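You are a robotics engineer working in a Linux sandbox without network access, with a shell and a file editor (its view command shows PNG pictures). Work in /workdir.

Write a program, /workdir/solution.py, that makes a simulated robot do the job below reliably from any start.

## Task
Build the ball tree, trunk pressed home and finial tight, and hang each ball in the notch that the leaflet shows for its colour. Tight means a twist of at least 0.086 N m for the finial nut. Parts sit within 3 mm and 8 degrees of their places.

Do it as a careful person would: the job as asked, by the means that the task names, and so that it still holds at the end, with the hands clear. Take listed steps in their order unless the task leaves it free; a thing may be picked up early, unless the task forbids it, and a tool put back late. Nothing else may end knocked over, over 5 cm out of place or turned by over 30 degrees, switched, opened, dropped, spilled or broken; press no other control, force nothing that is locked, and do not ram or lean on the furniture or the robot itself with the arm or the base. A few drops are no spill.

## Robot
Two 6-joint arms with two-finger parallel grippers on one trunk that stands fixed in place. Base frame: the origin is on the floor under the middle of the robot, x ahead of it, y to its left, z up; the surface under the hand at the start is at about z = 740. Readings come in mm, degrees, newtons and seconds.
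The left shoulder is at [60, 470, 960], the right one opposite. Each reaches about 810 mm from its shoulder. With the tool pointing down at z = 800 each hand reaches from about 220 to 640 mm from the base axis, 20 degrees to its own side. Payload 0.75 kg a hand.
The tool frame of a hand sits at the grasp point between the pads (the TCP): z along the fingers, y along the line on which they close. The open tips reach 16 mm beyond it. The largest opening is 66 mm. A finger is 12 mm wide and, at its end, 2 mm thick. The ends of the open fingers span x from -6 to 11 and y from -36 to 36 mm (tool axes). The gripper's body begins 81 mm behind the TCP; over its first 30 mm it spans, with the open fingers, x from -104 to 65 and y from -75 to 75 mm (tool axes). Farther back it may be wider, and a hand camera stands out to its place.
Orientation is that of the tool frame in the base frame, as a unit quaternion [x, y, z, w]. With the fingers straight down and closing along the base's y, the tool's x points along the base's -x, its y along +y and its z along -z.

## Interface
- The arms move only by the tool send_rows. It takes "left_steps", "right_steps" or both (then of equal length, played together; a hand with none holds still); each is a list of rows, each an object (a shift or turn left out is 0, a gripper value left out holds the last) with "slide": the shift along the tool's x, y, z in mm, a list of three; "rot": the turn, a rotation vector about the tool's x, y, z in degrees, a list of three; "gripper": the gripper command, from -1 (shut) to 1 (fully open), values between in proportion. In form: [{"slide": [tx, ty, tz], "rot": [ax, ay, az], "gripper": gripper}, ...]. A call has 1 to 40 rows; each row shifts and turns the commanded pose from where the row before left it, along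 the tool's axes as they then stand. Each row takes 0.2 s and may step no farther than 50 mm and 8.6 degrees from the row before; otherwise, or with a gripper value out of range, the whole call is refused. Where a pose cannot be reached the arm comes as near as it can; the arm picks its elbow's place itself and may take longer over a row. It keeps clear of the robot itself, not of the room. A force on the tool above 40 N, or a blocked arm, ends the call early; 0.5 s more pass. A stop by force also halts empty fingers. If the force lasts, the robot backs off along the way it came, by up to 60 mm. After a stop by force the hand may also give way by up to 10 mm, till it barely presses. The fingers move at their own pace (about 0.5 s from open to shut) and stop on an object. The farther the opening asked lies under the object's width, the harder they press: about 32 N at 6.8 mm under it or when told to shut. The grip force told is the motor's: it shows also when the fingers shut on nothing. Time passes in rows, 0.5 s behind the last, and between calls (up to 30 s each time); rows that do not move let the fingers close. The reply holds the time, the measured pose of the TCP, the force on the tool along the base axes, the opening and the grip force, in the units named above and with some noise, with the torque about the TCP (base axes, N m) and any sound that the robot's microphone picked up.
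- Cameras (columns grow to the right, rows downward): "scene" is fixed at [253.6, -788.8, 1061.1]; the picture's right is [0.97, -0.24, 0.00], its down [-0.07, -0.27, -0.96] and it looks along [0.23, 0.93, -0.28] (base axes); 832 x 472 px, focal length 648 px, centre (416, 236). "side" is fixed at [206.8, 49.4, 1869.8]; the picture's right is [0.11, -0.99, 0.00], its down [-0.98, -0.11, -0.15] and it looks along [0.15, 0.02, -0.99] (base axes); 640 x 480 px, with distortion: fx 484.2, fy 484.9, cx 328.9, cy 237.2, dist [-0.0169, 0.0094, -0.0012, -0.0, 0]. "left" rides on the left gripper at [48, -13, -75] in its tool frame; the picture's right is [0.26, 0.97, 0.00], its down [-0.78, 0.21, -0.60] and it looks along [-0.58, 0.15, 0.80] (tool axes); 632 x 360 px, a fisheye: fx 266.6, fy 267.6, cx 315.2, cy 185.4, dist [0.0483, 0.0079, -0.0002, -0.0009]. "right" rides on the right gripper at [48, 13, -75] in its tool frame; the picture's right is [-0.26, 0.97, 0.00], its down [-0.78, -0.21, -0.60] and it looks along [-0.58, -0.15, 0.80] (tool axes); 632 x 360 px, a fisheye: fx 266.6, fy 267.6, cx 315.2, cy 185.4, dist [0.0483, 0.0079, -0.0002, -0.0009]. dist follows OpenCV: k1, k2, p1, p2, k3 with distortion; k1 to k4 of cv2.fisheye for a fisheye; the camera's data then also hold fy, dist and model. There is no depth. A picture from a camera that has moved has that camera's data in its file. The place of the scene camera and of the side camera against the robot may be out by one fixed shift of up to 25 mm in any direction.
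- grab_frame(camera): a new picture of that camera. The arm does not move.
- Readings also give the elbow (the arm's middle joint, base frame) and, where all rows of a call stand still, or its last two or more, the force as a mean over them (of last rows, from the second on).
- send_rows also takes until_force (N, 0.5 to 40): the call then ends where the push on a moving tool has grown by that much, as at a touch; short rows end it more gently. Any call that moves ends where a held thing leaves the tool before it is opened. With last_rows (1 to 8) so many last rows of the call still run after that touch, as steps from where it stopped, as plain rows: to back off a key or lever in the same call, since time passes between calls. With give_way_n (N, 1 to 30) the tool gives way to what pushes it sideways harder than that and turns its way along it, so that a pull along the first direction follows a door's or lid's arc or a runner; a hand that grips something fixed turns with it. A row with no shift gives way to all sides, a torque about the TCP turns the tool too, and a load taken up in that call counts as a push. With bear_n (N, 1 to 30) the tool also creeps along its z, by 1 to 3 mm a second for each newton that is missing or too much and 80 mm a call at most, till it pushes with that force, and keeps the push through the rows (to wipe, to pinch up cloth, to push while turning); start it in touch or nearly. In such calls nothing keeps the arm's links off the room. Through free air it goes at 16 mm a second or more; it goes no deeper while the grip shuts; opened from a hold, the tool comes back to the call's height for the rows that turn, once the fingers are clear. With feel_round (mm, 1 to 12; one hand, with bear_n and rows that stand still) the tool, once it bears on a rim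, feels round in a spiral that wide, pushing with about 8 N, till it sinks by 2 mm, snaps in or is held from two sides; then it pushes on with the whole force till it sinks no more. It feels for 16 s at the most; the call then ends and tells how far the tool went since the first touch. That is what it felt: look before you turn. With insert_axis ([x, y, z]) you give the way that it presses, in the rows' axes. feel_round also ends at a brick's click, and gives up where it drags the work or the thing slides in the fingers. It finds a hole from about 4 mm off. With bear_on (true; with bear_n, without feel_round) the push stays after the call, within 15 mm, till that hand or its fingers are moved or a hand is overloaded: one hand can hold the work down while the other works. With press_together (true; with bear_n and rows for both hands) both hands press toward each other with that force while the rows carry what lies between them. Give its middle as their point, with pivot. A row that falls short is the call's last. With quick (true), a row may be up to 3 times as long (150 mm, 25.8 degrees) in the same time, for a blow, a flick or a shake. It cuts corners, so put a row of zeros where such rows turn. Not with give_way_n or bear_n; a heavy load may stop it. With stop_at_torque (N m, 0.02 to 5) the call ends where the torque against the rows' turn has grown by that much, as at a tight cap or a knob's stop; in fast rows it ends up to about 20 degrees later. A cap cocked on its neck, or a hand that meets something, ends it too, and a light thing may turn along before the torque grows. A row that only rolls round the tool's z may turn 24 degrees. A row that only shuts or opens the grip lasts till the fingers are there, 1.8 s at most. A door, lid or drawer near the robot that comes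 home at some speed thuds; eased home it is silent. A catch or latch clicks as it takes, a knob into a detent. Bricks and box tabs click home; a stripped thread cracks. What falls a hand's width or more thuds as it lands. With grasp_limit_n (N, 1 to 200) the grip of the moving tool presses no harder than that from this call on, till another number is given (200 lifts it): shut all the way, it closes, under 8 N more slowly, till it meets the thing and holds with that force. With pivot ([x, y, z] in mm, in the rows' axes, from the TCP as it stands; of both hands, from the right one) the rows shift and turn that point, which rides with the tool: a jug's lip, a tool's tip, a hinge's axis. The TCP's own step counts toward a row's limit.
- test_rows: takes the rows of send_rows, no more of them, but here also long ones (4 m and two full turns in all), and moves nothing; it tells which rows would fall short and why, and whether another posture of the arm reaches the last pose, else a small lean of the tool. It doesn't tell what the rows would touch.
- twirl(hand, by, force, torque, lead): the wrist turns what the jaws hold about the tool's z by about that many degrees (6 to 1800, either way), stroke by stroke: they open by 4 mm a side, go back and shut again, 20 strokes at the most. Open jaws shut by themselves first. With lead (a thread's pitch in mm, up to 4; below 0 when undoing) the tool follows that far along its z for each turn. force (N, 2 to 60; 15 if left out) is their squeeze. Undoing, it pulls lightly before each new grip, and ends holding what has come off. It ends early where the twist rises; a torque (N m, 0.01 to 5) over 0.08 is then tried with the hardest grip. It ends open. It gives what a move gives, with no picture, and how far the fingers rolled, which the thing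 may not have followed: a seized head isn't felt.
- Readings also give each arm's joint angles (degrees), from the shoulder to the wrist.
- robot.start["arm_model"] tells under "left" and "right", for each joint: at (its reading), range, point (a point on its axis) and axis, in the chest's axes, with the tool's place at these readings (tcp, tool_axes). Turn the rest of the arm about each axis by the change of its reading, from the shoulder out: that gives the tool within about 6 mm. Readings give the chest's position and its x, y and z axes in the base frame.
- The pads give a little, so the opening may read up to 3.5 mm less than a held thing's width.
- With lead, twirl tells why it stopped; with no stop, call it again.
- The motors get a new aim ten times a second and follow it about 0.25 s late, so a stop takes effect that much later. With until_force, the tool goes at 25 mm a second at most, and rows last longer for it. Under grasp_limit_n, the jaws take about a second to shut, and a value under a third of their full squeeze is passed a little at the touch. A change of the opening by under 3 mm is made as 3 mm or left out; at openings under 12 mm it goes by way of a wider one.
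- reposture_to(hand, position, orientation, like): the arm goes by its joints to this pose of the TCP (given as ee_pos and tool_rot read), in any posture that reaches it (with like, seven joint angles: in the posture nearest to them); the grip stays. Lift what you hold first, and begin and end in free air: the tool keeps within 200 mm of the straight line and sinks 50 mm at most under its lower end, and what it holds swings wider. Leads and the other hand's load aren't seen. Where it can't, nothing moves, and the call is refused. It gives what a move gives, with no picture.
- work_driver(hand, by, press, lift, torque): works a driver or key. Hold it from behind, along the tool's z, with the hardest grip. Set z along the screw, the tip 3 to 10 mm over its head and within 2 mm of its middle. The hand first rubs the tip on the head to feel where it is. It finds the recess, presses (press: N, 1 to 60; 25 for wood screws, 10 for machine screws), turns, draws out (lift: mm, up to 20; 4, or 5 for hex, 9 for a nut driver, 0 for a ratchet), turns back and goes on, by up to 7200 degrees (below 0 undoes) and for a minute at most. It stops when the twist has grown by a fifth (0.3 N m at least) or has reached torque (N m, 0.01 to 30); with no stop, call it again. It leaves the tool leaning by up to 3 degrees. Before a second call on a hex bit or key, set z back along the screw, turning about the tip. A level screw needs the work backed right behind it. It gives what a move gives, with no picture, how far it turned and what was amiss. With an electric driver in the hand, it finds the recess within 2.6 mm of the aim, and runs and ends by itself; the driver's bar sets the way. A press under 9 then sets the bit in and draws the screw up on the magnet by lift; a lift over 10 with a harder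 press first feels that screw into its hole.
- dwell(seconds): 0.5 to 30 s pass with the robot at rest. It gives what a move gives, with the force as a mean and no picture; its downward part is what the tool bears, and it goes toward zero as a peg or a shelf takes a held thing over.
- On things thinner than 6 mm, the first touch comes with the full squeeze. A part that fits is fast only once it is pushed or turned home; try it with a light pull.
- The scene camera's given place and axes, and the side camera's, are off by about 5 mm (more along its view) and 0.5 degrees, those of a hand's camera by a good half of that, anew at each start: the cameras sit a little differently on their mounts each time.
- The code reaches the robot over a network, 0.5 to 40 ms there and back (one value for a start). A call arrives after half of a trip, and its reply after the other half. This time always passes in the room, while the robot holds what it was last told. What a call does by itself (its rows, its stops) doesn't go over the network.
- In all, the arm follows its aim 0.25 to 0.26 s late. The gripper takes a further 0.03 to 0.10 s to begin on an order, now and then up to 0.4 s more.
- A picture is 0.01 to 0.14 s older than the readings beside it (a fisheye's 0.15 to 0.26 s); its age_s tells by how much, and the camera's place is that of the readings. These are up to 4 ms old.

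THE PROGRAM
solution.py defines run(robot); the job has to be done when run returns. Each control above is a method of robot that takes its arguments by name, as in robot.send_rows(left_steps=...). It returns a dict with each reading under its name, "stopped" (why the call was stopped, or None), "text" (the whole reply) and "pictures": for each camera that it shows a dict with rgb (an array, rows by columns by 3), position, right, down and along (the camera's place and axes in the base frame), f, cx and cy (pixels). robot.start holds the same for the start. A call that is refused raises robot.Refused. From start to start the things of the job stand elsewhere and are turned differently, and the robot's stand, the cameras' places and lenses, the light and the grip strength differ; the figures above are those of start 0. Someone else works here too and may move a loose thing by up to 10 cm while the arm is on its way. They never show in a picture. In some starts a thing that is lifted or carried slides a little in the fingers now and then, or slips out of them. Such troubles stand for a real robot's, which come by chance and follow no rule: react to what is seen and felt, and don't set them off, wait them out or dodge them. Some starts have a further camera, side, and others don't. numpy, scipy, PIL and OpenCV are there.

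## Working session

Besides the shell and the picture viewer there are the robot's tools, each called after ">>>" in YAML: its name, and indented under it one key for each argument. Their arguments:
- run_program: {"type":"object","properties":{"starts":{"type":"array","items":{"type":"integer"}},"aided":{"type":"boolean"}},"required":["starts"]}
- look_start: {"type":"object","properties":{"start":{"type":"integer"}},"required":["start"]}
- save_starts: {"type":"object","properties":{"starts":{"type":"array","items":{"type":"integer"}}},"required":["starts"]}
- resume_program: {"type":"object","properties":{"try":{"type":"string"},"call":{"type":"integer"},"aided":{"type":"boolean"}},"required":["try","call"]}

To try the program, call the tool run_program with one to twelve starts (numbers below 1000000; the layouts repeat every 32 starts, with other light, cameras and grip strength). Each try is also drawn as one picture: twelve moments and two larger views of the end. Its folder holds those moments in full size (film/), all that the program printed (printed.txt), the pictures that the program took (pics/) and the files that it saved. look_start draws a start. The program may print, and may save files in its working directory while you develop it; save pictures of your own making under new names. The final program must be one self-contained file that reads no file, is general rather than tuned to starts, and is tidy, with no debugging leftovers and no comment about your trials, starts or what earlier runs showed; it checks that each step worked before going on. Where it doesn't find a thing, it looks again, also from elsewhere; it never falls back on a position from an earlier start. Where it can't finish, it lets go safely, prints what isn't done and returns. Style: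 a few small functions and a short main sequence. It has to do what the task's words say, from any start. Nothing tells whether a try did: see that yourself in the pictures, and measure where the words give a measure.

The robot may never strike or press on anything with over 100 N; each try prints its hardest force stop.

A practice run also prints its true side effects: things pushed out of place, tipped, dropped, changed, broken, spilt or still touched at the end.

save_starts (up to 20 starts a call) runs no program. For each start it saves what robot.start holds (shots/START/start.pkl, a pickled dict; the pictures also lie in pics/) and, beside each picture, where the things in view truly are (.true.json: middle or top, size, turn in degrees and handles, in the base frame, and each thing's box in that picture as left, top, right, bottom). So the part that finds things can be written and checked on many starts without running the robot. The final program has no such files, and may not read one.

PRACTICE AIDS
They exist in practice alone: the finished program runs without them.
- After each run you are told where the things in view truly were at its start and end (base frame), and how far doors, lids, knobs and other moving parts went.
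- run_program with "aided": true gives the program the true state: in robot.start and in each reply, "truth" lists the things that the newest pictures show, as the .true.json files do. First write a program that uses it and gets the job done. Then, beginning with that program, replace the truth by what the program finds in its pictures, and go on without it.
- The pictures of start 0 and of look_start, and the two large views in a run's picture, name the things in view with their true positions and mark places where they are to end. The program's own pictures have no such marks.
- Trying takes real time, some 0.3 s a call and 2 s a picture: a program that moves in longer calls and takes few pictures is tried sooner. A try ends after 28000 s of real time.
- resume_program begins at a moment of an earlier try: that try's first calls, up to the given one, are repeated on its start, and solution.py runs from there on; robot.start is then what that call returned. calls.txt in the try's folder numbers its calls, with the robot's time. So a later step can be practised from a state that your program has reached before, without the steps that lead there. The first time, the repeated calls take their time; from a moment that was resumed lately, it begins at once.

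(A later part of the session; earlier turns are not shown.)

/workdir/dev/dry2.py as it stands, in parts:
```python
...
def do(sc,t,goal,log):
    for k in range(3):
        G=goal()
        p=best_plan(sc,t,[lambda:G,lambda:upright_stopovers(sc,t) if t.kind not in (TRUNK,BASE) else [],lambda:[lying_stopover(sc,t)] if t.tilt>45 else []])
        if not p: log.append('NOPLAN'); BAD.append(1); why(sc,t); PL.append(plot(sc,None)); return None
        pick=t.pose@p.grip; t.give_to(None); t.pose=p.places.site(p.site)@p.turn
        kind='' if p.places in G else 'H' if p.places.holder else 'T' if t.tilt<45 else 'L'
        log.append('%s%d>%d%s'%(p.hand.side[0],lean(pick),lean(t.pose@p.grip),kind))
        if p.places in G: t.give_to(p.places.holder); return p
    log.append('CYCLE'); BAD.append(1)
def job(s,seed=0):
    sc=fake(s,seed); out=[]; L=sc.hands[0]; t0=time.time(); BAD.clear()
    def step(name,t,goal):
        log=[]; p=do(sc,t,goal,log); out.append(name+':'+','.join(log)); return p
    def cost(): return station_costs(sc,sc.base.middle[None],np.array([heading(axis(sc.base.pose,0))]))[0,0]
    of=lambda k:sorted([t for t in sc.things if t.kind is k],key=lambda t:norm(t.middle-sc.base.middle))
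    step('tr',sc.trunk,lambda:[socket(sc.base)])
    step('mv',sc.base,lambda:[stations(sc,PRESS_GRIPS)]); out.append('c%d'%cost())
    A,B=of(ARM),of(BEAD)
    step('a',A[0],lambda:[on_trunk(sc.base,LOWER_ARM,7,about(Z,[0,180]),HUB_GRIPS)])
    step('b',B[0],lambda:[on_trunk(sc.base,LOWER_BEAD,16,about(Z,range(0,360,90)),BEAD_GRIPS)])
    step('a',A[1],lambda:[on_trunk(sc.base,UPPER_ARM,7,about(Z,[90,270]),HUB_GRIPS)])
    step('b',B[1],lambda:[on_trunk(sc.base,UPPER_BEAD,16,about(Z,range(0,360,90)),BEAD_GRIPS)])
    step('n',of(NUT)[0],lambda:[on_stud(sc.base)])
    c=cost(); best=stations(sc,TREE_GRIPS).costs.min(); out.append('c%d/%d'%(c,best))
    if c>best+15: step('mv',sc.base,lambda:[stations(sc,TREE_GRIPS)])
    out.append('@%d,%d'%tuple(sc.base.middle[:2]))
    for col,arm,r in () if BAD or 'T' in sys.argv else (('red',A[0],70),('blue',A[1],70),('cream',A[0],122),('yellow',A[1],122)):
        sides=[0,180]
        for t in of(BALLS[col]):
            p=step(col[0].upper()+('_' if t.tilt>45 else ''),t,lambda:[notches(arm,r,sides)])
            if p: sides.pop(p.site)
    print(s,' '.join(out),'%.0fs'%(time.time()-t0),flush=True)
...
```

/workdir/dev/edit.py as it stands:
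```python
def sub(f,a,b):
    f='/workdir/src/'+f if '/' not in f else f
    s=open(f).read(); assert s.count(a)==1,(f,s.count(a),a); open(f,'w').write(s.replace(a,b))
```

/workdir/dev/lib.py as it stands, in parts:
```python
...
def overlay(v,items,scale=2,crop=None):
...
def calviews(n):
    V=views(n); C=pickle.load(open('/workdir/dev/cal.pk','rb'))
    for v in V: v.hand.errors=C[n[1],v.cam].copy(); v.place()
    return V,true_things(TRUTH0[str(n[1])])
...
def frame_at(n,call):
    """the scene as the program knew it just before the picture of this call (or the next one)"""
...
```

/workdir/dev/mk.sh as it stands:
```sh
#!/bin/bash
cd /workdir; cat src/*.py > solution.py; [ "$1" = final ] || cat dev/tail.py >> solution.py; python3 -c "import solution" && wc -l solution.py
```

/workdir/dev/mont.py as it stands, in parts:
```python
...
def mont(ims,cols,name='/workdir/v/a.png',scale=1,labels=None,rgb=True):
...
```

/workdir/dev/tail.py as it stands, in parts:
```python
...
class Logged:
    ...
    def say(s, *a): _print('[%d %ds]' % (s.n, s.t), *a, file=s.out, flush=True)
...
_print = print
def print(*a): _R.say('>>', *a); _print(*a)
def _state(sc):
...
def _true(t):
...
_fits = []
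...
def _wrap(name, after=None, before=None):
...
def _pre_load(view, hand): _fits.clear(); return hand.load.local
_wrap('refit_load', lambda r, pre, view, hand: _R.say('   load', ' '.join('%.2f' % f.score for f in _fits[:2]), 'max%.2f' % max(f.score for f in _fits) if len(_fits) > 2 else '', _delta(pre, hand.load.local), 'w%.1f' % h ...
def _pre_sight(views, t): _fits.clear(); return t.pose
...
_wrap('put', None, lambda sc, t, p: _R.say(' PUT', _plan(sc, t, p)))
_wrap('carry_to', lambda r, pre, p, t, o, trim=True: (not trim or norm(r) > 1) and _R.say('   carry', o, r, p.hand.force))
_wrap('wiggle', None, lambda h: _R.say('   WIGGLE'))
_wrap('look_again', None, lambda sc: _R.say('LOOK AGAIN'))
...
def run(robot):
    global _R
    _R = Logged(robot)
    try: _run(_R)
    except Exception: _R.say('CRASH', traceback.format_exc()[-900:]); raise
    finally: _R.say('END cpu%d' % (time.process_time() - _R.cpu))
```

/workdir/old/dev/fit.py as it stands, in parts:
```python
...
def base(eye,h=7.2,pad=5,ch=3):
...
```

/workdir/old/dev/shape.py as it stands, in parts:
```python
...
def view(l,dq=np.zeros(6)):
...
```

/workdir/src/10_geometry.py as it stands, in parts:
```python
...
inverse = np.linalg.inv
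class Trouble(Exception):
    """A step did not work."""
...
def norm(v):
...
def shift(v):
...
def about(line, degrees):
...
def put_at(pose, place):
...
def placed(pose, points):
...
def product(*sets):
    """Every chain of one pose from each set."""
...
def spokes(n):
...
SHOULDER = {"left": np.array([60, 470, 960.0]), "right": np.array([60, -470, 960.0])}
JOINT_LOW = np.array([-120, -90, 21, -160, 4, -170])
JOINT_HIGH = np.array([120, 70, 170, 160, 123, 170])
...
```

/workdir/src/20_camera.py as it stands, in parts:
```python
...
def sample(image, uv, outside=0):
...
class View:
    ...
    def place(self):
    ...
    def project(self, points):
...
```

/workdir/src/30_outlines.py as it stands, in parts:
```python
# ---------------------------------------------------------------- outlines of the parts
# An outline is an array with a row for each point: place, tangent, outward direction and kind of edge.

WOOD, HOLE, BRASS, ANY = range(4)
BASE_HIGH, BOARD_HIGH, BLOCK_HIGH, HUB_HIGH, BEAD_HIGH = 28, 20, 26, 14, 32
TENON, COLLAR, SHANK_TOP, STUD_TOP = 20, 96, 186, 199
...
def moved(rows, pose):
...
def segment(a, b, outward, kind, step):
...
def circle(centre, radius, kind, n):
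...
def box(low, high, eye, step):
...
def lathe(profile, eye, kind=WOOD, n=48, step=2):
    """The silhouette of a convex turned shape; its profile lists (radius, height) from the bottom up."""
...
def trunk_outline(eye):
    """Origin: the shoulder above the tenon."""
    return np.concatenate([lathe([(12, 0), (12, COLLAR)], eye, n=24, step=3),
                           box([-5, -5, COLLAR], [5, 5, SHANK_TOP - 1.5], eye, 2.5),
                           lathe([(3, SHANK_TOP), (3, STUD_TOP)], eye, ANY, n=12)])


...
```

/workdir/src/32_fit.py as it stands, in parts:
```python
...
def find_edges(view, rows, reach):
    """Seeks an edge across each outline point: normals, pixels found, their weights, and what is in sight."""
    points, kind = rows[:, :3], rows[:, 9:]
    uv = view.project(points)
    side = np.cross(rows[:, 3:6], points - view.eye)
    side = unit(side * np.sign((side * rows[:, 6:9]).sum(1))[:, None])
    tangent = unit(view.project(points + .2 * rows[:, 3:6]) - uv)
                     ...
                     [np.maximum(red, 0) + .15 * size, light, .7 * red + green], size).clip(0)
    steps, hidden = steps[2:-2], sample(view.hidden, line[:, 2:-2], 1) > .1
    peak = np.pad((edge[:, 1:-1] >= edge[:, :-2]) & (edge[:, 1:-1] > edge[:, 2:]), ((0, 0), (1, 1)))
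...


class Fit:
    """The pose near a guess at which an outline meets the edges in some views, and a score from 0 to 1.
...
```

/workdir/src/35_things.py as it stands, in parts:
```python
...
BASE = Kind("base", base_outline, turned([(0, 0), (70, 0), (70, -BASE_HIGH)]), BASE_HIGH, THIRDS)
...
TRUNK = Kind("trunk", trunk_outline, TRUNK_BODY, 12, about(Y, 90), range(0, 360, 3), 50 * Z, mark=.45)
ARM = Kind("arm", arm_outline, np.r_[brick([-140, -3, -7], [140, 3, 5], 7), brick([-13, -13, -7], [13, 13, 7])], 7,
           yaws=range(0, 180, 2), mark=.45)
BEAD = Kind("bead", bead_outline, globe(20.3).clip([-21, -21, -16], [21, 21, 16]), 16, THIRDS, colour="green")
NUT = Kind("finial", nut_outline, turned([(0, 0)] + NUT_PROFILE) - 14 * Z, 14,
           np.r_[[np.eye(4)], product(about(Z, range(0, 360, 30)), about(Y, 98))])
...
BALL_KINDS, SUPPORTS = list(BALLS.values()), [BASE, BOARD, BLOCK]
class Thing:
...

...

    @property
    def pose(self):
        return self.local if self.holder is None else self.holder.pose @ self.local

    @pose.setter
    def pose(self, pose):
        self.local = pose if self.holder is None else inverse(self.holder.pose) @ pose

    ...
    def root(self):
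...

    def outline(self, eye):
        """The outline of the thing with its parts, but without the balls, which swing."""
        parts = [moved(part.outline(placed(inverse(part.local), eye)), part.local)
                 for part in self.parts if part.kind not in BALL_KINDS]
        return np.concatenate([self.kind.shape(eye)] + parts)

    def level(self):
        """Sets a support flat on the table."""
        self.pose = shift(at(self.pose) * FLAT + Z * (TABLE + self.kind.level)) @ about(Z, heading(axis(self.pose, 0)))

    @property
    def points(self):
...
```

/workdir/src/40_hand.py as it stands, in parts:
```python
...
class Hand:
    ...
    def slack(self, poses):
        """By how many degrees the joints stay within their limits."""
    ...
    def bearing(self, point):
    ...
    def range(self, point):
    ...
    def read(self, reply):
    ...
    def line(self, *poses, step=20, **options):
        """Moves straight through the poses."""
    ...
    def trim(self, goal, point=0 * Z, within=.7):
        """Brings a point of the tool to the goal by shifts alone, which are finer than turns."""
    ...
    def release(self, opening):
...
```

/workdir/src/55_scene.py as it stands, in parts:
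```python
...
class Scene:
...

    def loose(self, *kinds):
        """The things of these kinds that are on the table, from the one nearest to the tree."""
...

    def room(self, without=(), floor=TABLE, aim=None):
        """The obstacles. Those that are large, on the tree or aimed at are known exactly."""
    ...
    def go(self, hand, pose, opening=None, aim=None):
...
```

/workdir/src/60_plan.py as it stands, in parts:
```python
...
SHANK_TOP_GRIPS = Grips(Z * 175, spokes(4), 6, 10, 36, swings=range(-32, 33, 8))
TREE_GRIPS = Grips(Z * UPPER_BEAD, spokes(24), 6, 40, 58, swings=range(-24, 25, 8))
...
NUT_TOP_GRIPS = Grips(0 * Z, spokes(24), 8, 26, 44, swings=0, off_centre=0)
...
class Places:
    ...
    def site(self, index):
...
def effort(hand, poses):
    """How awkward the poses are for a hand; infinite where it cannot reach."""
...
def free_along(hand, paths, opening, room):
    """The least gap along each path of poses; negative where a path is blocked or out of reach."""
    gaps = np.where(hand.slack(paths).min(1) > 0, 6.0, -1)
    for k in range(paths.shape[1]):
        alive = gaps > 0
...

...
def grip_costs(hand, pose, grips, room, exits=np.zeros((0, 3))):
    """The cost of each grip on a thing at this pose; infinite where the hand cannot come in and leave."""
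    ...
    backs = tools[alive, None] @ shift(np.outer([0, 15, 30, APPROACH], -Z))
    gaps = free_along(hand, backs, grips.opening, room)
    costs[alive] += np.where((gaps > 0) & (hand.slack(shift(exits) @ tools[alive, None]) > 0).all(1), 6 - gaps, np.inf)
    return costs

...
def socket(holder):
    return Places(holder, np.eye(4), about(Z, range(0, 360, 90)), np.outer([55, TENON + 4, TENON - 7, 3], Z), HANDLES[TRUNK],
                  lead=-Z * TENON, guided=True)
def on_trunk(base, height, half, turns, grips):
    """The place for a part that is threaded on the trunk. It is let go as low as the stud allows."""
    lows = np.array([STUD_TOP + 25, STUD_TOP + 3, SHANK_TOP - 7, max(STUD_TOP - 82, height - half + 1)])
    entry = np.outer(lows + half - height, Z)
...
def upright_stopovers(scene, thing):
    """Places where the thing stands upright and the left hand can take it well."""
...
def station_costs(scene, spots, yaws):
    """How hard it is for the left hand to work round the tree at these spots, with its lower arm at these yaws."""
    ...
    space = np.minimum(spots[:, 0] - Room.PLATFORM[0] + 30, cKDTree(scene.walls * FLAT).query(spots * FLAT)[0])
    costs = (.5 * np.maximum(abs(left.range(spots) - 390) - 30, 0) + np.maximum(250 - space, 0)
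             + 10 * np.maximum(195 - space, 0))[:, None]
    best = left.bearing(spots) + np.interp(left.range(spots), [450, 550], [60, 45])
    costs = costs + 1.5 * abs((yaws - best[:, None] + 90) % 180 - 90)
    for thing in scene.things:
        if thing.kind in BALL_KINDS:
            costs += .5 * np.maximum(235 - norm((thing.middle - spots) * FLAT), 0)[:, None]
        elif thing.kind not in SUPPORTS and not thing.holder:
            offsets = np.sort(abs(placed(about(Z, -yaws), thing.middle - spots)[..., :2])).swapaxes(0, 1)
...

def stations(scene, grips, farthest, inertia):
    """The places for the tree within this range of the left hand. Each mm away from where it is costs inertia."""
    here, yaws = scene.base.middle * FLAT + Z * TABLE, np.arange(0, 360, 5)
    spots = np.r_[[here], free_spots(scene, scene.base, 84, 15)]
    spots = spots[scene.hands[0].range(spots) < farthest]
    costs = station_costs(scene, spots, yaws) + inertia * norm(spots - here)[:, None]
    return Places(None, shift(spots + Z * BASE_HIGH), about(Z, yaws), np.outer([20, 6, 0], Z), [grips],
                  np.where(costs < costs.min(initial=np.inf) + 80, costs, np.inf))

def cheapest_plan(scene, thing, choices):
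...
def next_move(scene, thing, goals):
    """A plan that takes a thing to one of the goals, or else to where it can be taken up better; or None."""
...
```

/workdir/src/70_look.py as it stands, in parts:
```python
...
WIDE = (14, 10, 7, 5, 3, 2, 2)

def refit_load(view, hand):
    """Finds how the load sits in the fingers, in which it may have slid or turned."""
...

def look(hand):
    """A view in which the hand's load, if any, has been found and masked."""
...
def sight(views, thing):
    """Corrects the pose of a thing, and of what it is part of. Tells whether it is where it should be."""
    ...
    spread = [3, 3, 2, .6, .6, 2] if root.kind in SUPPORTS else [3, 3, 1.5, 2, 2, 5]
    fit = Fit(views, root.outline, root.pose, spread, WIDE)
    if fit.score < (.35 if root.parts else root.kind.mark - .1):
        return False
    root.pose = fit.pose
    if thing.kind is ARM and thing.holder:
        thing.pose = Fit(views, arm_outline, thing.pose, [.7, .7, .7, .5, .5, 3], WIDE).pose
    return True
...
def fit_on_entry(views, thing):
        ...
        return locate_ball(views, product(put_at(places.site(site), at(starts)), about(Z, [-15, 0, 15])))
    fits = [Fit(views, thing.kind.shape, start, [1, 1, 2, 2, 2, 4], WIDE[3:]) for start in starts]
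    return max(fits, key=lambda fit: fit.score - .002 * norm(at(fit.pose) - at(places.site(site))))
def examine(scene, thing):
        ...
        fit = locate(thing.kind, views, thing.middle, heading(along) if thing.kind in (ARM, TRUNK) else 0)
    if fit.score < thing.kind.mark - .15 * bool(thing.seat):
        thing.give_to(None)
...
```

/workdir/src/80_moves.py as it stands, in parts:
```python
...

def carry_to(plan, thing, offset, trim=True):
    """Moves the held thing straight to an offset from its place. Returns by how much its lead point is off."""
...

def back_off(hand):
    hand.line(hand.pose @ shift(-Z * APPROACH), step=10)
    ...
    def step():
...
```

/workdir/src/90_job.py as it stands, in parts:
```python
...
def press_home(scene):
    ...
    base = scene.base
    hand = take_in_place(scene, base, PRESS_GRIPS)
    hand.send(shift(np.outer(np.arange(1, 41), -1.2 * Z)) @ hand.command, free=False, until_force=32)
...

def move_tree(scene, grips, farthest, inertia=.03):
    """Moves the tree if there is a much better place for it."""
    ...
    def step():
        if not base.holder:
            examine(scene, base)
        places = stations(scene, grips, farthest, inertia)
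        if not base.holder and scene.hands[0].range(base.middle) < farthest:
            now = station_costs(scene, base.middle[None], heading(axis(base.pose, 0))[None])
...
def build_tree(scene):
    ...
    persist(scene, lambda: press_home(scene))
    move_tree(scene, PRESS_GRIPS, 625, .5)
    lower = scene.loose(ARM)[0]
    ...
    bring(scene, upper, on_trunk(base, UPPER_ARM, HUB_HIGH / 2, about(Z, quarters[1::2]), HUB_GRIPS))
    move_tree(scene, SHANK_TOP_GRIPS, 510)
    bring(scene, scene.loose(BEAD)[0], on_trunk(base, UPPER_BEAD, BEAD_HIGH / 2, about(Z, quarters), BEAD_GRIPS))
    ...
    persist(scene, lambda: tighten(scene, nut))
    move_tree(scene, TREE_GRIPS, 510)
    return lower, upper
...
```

View /workdir/v/a.png

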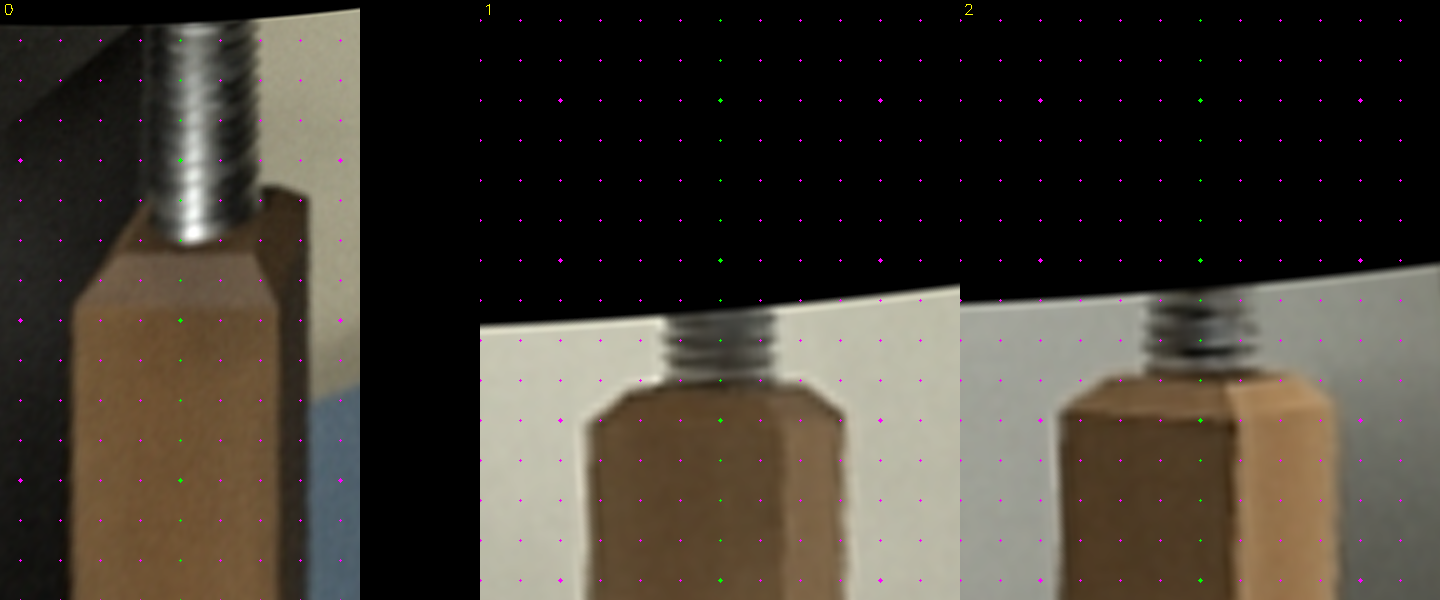

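```bash
cd /workdir; cat > /tmp/e.py <<'EOF'
import sys; sys.path.insert(0,'/workdir/dev')
from edit import sub
sub('10_geometry.py','[-120, -90, 21,','[-120, -90, 27,')
sub('30_outlines.py','''# An outline is an array with a row for each point: place, tangent, outward direction and kind of edge.

WOOD, HOLE, BRASS, ANY = range(4)''','''# An outline is an array with a row for each point: place, tangent, outward direction and kind of edge.

WOOD, HOLE, BRASS, ANY, BY_FINGER = range(5)''')
sub('30_outlines.py','''    return np.concatenate([lathe([(12, 0), (12, COLLAR)], eye, n=24, step=3),
                           box([-5, -5, COLLAR], [5, 5, SHANK_TOP - 1.5], eye, 2.5),
                           lathe([(3, SHANK_TOP), (3, STUD_TOP)], eye, ANY, n=12)])
''','''    collar, top = circle(Z * COLLAR, 12, ANY, 32), SHANK_TOP - 1.6
    rows = [lathe([(12, 0), (12, COLLAR)], eye, ANY, 32, 6), collar[collar[:, :2] @ eye[:2] > 144],
            lathe([(2.9, SHANK_TOP), (2.9, STUD_TOP)], eye, ANY, n=12)]
    for a, b in zip(spokes(4), np.roll(spokes(4), 1, 0)):
        if max(a @ eye, b @ eye) > 5:
            rows.append(segment(5 * (a + b) + Z * 135, 5 * (a + b) + Z * top, a + b, BY_FINGER, 3))
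            rows.append(segment(5 * (a + b) + Z * COLLAR, 5 * (a + b) + Z * 135, a + b, ANY, 5))
        if a @ eye > 5:
            rows += [segment(half * (a - b) + Z * z, half * (a + b) + Z * z, Z, BY_FINGER, 1)
                     for half, z in ((5, top), (3.5, SHANK_TOP))]
    return np.concatenate(rows)
''')
sub('32_fit.py','steps, hidden = steps[2:-2], sample(view.hidden, line[:, 2:-2], 1) > .1','steps, hidden = steps[2:-2], sample(view.hidden, line[:, 2:-2], 2) > np.where(kind == BY_FINGER, 1.1, .1)')
sub('35_things.py','''        parts = [moved(part.outline(placed(inverse(part.local), eye)), part.local)
                 for part in self.parts if part.kind not in BALL_KINDS]
        return np.concatenate([self.kind.shape(eye)] + parts)
''','''        parts = [moved(part.outline(placed(inverse(part.local), eye)), part.local)
                 for part in self.parts if part.kind not in BALL_KINDS]
        return np.concatenate([self.own_outline(eye)] + parts)

    def own_outline(self, eye):
        """The outline without any hole that the trunk fills."""
        rows = self.kind.shape(eye)
        return rows[rows[:, 9] != HOLE] if self.root.parts else rows
''')
EOF
python3 /tmp/e.py; cat > /tmp/t.py <<'EOF'
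import sys; sys.path.insert(0,'/workdir/dev')
from lib import *
ims=[]; rng=np.random.default_rng(0)
for s,c in ((4,107),(4,114),(4,120),(9,100),(18,103),(18,111),(18,122),(18,139),(18,148)):
    sc,v=frame_at((26,s),c); t=sc.trunk; h=sc.hands[0]
    if s==18 and c==103: L0=t.local
    if s==18: t.local=L0
    pivot=put_at(h.pose,placed(t.pose,h.grips.point)); out=[]
    for sp in ([2,.7,2,.5,.7,.5],[3,.7,3,3,8,3]):
        f=Fit([v],t.outline,t.pose,sp,(20,)+WIDE,pivot); out.append('%.2f tip%s'%(f.score,placed(inverse(pivot),placed(f.pose,-Z*20))))
    R=[]
    for k in range(8):
        g=pivot@shift(rng.normal(size=3)*[2,0,3])@about(Y,rng.normal()*4)@inverse(pivot)@f.pose; f2=Fit([v],t.outline,g,sp,(20,)+WIDE,pivot); R.append('%.2f/%.0f'%(f2.score,norm(placed(f2.pose,-Z*20)-placed(f.pose,-Z*20))))
    print(s,c,*out,*R)
    im=overlay(v,[(trunk_outline,f.pose)],3); u=int(v.project(placed(t.pose,Z*120))[0]*3); ims.append(im[:,u-150:u+150])
mont(ims[1::2]+ims[-1:],5)
EOF
python3 /tmp/t.py
```

```text
4 107 0.58 tip[ -2.2  -1.6 148.9] 0.59 tip[ -2.3  -1.5 148.8] 0.58/0 0.58/0 0.54/3 0.54/3 0.52/2 0.54/3 0.58/0 0.54/3
4 114 0.53 tip[ -2.3  -1.3 150.4] 0.53 tip[ -2.3  -1.3 150.4] 0.53/0 0.52/3 0.53/0 0.53/0 0.41/5 0.53/3 0.52/3 0.39/7
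4 120 0.40 tip[ -0.6  -1.3 149.2] 0.51 tip[ -0.9  -0.9 148.4] 0.54/3 0.50/0 0.39/11 0.44/3 0.54/3 0.44/3 0.44/3 0.50/0
9 100 0.66 tip[ -0.6  -0.  148.2] 0.66 tip[ -0.6  -0.  148.2] 0.66/0 0.66/0 0.60/2 0.58/3 0.51/2 0.66/0 0.51/2 0.55/5
18 103 0.68 tip[  0.1  -0.4 148.6] 0.68 tip[  0.1  -0.4 148.6] 0.57/3 0.68/0 0.54/8 0.68/0 0.54/6 0.58/1 0.68/0 0.57/3
18 111 0.61 tip[  0.5  -0.  148.6] 0.61 tip[  0.5  -0.  148.6] 0.61/0 0.40/7 0.47/4 0.61/0 0.49/7 0.61/0 0.45/7 0.55/3
18 122 0.59 tip[ -0.2  -0.  148.7] 0.59 tip[ -0.2   0.  148.7] 0.53/3 0.53/3 0.43/8 0.49/3 0.46/5 0.53/3 0.14/29 0.53/3
18 139 0.57 tip[ -4.2   1.5 147.7] 0.56 tip[ -4.2   1.5 147.7] 0.56/0 0.56/0 0.56/0 0.44/10 0.48/3 0.39/11 0.56/0 0.43/9
18 148 0.60 tip[ -4.8   1.6 147.7] 0.60 tip[ -5.    1.6 147.6] 0.47/8 0.52/3 0.60/0 0.38/3 0.52/3 0.46/8 0.60/0 0.53/3
```

```bash
cd /workdir; cat > /tmp/e.py <<'EOF'
import sys; sys.path.insert(0,'/workdir/dev')
from edit import sub
s=open('/workdir/src/70_look.py').read()
a=s.index('def refit_load'); b=s.index('def look(hand)')
s=s[:a]+'''SLIDES = product(shift(np.outer([0, 2.5, 5, 8, -2.5], Z)), about(Y, [0, 4, -4]))
SLIPS = product(shift([0 * X, 6 * X, -6 * X, 6 * Z, 12 * Z]), about(Y, range(-60, 61, 12)))


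def refit_load(view, hand):
    """Finds how the load sits in the fingers. That it has slid or turned is believed only on good evidence."""
    load = hand.load
    pivot = put_at(hand.pose, placed(load.pose, hand.grips.point))
    best = Fit([view], load.outline, load.pose, [2, .7, 2, .7, 1, .7], WIDE[2:], pivot)
    for changes, margin in ((SLIDES, .06), (SLIPS, .15)):
        fit = max((Fit([view], load.outline, start, [3, .7, 3, 3, 6, 3], WIDE[1:], pivot)
                   for start in pivot @ changes @ inverse(pivot) @ load.pose), key=lambda fit: fit.score)
        best = fit if fit.score > best.score + margin else best
        if best.score > load.mark:
            break
    if best.score > load.mark - .1:
        load.pose = best.pose


'''+s[b:]
s=s.replace('''    fit = Fit(views, root.outline, root.pose, spread, WIDE)
    if fit.score < (.35 if root.parts else root.kind.mark - .1):
        return False
    root.pose = fit.pose
''','''    change = Fit(views, root.outline, root.pose, spread, WIDE).pose @ inverse(root.pose)
    if all(Fit(views, member.own_outline, change @ member.pose, [.5] * 6, (3, 2)).score < member.kind.mark - .1
           for member in root.family if member is root or member.kind in (TRUNK, ARM)):
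        return False
    root.pose = change @ root.pose
''')
s=s.replace('Fit(views, arm_outline, thing.pose, [.7','Fit(views, thing.outline, thing.pose, [.7')
s=s.replace('fits = [Fit(views, thing.kind.shape, start,','fits = [Fit(views, thing.outline, start,')
open('/workdir/src/70_look.py','w').write(s)
sub('35_things.py','''    def outline(self, eye):''','''    @property
    def mark(self):
        return self.kind.mark - .15 * bool(self.root.parts)

    def outline(self, eye):''')
sub('70_look.py','if fit.score < thing.kind.mark - .15 * bool(thing.seat):','if fit.score < thing.mark:')
s=open('/workdir/src/80_moves.py').read()
a=s.index('def carry_to'); b=s.index('def back_off')
s=s[:a]+'''def miss(plan, thing, offset):
    """By how much the lead point of the held thing is off an offset from its place."""
    goal = plan.places.site(plan.site) @ shift(offset) @ plan.turn
    return placed(thing.pose, plan.places.lead) - placed(goal, plan.places.lead)


def carry_to(plan, thing, offset, trim=True):
    """Moves the held thing straight to an offset from its place."""
    hand, lead = plan.hand, plan.places.lead
    goal = plan.places.site(plan.site) @ shift(offset) @ plan.turn
    hand.line(goal @ inverse(thing.local), step=8, free=trim)
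    if trim:
        hand.trim(placed(goal, lead), placed(thing.local, lead))


def slides_in(plan, thing, aside):
    """Tries the guided part of the entry a little aside. Where the thing is caught it comes up again."""
    entry = plan.places.entry + aside
    carry_to(plan, thing, entry[1])
    for offset in entry[2:]:
        carry_to(plan, thing, offset, False)
        look(plan.hand)
        if miss(plan, thing, offset)[2] > 4.5:
            carry_to(plan, thing, entry[1], False)
            return False
    return True


def enter(scene, thing, plan, passed):
    """Takes the held thing along the entry, with a look at the first two offsets. Notes the offsets passed."""
    places = plan.places
    for offset in places.entry[:2]:
        carry_to(plan, thing, offset)
        view = look(plan.hand)
        if places.holder and not sight([view], places.holder):
            scene.stale = True
            raise Trouble("the %s is not where it was" % places.holder.kind.name)
        carry_to(plan, thing, offset)
        passed.append(offset)
    if not places.guided:
        carry_to(plan, thing, places.entry[-1], False)
    elif not any(slides_in(plan, thing, aside) for aside in np.r_[[0 * Z], 2.7 * spokes(6), 5 * spokes(12)[1::2]]):
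        raise Trouble("the %s does not go in" % thing.kind.name)


def put(scene, thing, plan):
    hand, places, passed = plan.hand, plan.places, []
    scene.go(hand, places.site(plan.site) @ shift(places.entry[0]) @ plan.turn @ inverse(thing.local))
    try:
        enter(scene, thing, plan, passed)
    except Trouble:
        for offset in reversed(passed):
            carry_to(plan, thing, offset, False)
        raise
    hand.release(plan.grips.opening)
    thing.pose = thing.rest = places.site(plan.site) @ plan.turn
    back_off(hand)


'''+s[b:]
open('/workdir/src/80_moves.py','w').write(s)
sub('60_plan.py','TENON - 7, 3]','TENON - 8, 3]')
sub('60_plan.py','SHANK_TOP - 7, max','SHANK_TOP - 8, max')
sub('60_plan.py','''    gaps = np.where(hand.slack(paths).min(1) > 0, 6.0, -1)
''','''    gaps = np.full(len(paths), 6.0)
''')
sub('60_plan.py','negative where a path is blocked or out of reach','negative where a path is blocked')
sub('60_plan.py','''    costs[alive] += np.where((gaps > 0) & (hand.slack(shift(exits) @ tools[alive, None]) > 0).all(1), 6 - gaps, np.inf)
''','''    paths = np.concatenate([backs, shift(exits) @ tools[alive, None]], 1)
    costs[alive] = np.where(gaps > 0, effort(hand, paths).max(1) + grips.cost + 6 - gaps, np.inf)
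''')
sub('60_plan.py','''        gaps = free_along(hand, backs, grips.opening, room)
        alive = gaps > 0
''','''        costs[i] += effort(hand, np.concatenate([paths, backs], 1)).max(1) - effort(hand, ends[i])
        gaps = free_along(hand, backs, grips.opening, room)
        alive = (gaps > 0) & np.isfinite(costs[i])
''')
sub('60_plan.py','''        if thing.kind in BALL_KINDS:
            costs +=''','''        if thing.kind in BALL_KINDS and not scene.bare:
            costs +=''')
sub('60_plan.py','elif thing.kind not in SUPPORTS and not thing.holder:','elif thing.kind in (ARM, BEAD, NUT) and not thing.holder:')
sub('60_plan.py','''def stations(scene, grips, farthest, inertia):
    """The places for the tree within this range of the left hand. Each mm away from where it is costs inertia."""
''','''def stations(scene, grips):
    """The places for the tree. While it is bare, the table is crowded and it had best stay about where it is."""
''')
sub('60_plan.py','''    spots = spots[scene.hands[0].range(spots) < farthest]
    costs = station_costs(scene, spots, yaws) + inertia * norm(spots - here)[:, None]
''','''    costs = station_costs(scene, spots, yaws) + (.6 if scene.bare else .03) * norm(spots - here)[:, None]
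''')
sub('60_plan.py','costs.min(initial=np.inf) + 80','costs.min() + 80')
sub('60_plan.py','''    costs = (.5 * np.maximum(abs(left.range(spots) - 390) - 30, 0) + np.maximum(250 - space, 0)
             + 10 * np.maximum(195 - space, 0))[:, None]
    best = left.bearing(spots) + np.interp(left.range(spots), [450, 550], [60, 45])
''','''    reach = left.range(spots)
    costs = (np.interp(reach, [0, 280, 360, 420, 490, 620, 900], [2000, 40, 0, 0, 35, 200 if scene.bare else 3000, 9000])
             + np.interp(space, [0, 195, 250], [2000, 55, 0]))[:, None]
    best = left.bearing(spots) + np.interp(reach, [450, 550], [60, 45])
''')
sub('55_scene.py','''    def loose(self''','''    @property
    def bare(self):
        """Whether the tree has no arms yet."""
        return len(self.base.parts) < 2

    def loose(self''')
sub('90_job.py','def move_tree(scene, grips, farthest, inertia=.03):','def move_tree(scene, grips):')
sub('90_job.py','stations(scene, grips, farthest, inertia)','stations(scene, grips)')
sub('90_job.py','if not base.holder and scene.hands[0].range(base.middle) < farthest:','if not base.holder:')
sub('90_job.py','PRESS_GRIPS, 625, .5)','PRESS_GRIPS)')
sub('90_job.py','SHANK_TOP_GRIPS, 510)','SHANK_TOP_GRIPS)')
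sub('90_job.py','TREE_GRIPS, 510)','TREE_GRIPS)')
T='/workdir/dev/tail.py'
sub(T,"_wrap('wiggle', None, lambda h: _R.say('   WIGGLE'))","_wrap('slides_in', lambda r, pre, p, t, a: r or _R.say('   CAUGHT', a))")
sub(T,"lambda r, pre, p, t, o, trim=True: (not trim or norm(r) > 1) and _R.say('   carry', o, r, p.hand.force))","lambda r, pre, p, t, o, trim=True: (not trim or norm(miss(p, t, o)) > 1) and _R.say('   carry', o, miss(p, t, o), p.hand.force))")
sub(T,"' '.join('%.2f' % f.score for f in _fits[:2]), 'max%.2f' % max(f.score for f in _fits) if len(_fits) > 2 else ''","'%.2f max%.2f/%d' % (_fits[0].score, max(f.score for f in _fits), len(_fits))")
sub(T,"'w%.1f' % hand.width)","'w%.1f' % hand.width, _true(hand.load))")
sub(T,"def print(*a): _R.say('>>', *a); _print(*a)","""_LIMIT = 3
def print(*a):
    _R.say('>>', *a); _print(*a); _R.troubles = _R.__dict__.get('troubles', 0) + 1
    if _R.troubles >= _LIMIT and a[0].startswith('Trouble'): raise _Enough()
class _Enough(Exception): pass""")
sub(T,"    except Exception: _R.say","    except _Enough: pass\n    except Exception: _R.say")
D='/workdir/dev/dry2.py'
s=open(D).read()
s=s.replace("p=best_plan(sc,t,[lambda:G,lambda:upright_stopovers(sc,t) if t.kind not in (TRUNK,BASE) else [],lambda:[lying_stopover(sc,t)] if t.tilt>45 else []])","t.rest=t.pose; p=next_move(sc,t,G) if t.kind is not BASE else cheapest_plan(sc,t,G)")
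s=s.replace("    step('b',B[1]","""    def mv(g):
        c=cost(); best=stations(sc,g).costs.min(); out.append('c%d/%d'%(c,best))
        if c>best+25: step('mv',sc.base,lambda:[stations(sc,g)])
        out.append('r%d'%L.range(sc.base.middle))
    mv(SHANK_TOP_GRIPS)
    step('b',B[1]""")
a=s.index("    c=cost(); best=stations(sc,TREE"); b=s.index("    out.append('@")
s=s[:a]+"    if not np.isfinite(grip_costs(L,of(NUT)[0].pose,NUT_TOP_GRIPS,sc.room(aim=of(NUT)[0]))).any(): out.append('NOTIGHT')\n    mv(TREE_GRIPS)\n"+s[b:]
s=s.replace("out.append('c%d'%cost())","out.append('c%d r%d'%(cost(),L.range(sc.base.middle)))")
open(D,'w').write(s)
EOF
python3 /tmp/e.py; dev/mk.sh
export OMP_NUM_THREADS=1; (timeout 570 python3 dev/dry2.py 'range(0,32,2)' T > /tmp/d0.txt 2>&1 &  timeout 570 python3 dev/dry2.py 'range(1,32,2)' T > /tmp/d1.txt 2>&1; wait); cat /tmp/d0.txt /tmp/d1.txt | sed 's/:l0>0 / /g; s/,l0>0 / /g; s/:l1[45]>1[45]//g' | cut -c1-200
```

```text
1837 solution.py
0 tr mv c76 r511 a b a c655/39 mv r468 b n:l0>0L,l45>36T,l0>15T,CYCLE c30/2 mv r411 @465,400 4s
   WHY finial [226.3 251.5 753.5] [226.3 251.5 753.5] x85.0 z(-95>98.0) ranges [274, 740] near [('red b', 67), ('arm', 166), ('board', 179), ('base', 197)] wall 428
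       left 26 reach 224 alone 0 free 0
       left 35 reach 33 alone 4 free 0
2 tr mv c24 r427 a b:l7>7 a c159/15 mv r345 b n:NOPLAN NOTIGHT c8/8 r345 @405,475 2s
4 tr mv c36 r449 a b a c77/2 mv r388 b n:l30>51T,l15>0 c0/0 r388 @435,370 2s
6 tr mv c6 r417 a b a c188/19 mv r428 b:l29>29 n:l30>51T,l4>15T c14/6 r428 @480,385 3s
8 tr mv c6 r417 a b a c202/5 mv r396 b n:l30>51T,l4>15T c0/0 r396 @450,400 3s
10 tr mv c86 r483 a b a c86/3 mv r406 b:l30>30 n:l30>51T,l8>7T c0/0 r406 @465,505 3s
12 tr:l7>7 mv c111 r528 a b:l7>7 a:l8>8T,l7>7 c1134/27 mv r450 b n:l37>44T,l4>15T c17/7 r450 @510,445 3s
14 tr mv c4 r426 a b a c98/2 mv r380 b n:l37>44T,l7>15T c0/0 r380 @405,310 3s
16 tr:l7>7 mv:l8>8 c113 r486 a b a c314/59 mv r487 b n:l37>44T,l7>15T c51/5 mv r420 @480,445 3s
18 tr mv c83 r494 a b a c342/30 mv r465 b nL,l45>36T,l15>0 c24/2 r465 @525,445 2s
20 tr mv c1 r401 a b a:l30>30 c108/13 mv r369 b n:l30>51T,l0>15T c8/1 r369 @420,385 2s
22 tr mv c9 r393 a b a:l8>8T c77/3 mv r388 b n:l23>23L,l45>36T,l8>7T,CYCLE c0/0 r388 @435,370 3s
24 tr mv c73 r484 a b a c243/10 mv r380 b n:l0>0L,l45>36T,l8>7T,CYCLE c0/0 r380 @405,310 3s
26 tr mv c8 r417 a b a c135/9 mv r413 b n:l0>0L,l37>44T,l15>0 c4/1 r413 @465,385 2s
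28 tr mv c33 r421 a b a c200/5 mv r393 b:l7>7 n:l30>51T,l0>15T c1/0 r393 @420,310 2s
30 tr mv c148 r453 a b a c153/25 mv r453 b n:l30>51T,l0>15T c20/1 r453 @510,415 2s
1 tr:l7>7 mv c75 r488 a b a:l37>37 c169/7 mv r421 b:l22>22 n:l0>0L,l45>36T,l4>15T,CYCLE c1/1 r421 @480,430 4s
3 tr mv:l16>16 c279 r606 a:l30>30 b:l22>22 a:l37>37 c2812/52 mv:l24>24 r468 b:l7>7 n:l0>0L,l45>36T,l0>15T,CYCLE c47/13 mv r433 @450,280 4s
5 tr mv c46 r432 a b a c182/96 mv r479 b n:l37>44T,l15>0 c93/12 mv r420 @480,475 3s
7 tr mv c125 r542 a:l7>7 b:l7>7 a:l7>7 c1494/36 mv:l8>8 r468 b n:l0>0L,l45>36T,l8>7T,CYCLE c152/34 mv r480 @540,445 4s
9 tr mv c76 r489 a b a c105/3 mv r414 b:l7>7 n:l30>51T,l0>15T c0/0 r414 @420,265 3s
11 tr mv c0 r380 a b a c143/6 mv r391 b n:l37>44T,l15>0 c0/0 r391 @450,505 2s
13 tr mv c23 r433 a b a c80/10 mv r368 b n:l0>0L,l45>36T,l7>15T,CYCLE c6/2 r368 @405,340 4s
15 tr mv c70 r410 a b a c316/25 mv r421 b n:l10>10L,l45>36T,l4>15T,CYCLE c17/4 r421 @480,430 3s
17 tr mv c143 r452 a b a c289/14 mv r421 b:l30>30 n:l38>38L,l37>44T,l4>15T,CYCLE c3/3 r421 @480,505 3s
19 tr:l22>22 mv c165 r563 a b a c1838/35 mv:l16>16 r355 b n:l23>23L,l37>44T,l15>0 c28/28 r355 @405,385 2s
21 tr mv c162 r571 a:l22>22 b a:l22>22 c1935/35 mv:l16>16 r480 b n:l7>7L,l45>36T,l4>15T,CYCLE c124/41 mv r393 @405,280 3s
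23 tr mv c152 r506 a b a c608/8 mv r407 b:l7>7 n:l0>0L,l37>44T,l4>15T,CYCLE c2/2 r407 @435,310 3s
25 tr mv c105 r495 a b a c424/27 mv r458 b n:l0>0L,l52>37T,l7>0 c19/1 r458 @495,325 2s
27 tr mv c84 r480 a b:l7>7 a c201/28 mv r457 b n:l0>0L,l37>44T,l15>0 c21/9 r457 @510,385 3s
29 tr:l7>7 mv c17 r450 a b a c148/5 mv r402 b n:l0>0L,l37>44T,l15>0 c0/0 r402 @450,370 7s
31 tr mv c118 r431 a b a c292/53 mv r393 b n:l0>0L,l37>44T,l14>30T,CYCLE c45/9 mv r375 @435,460 4s
```

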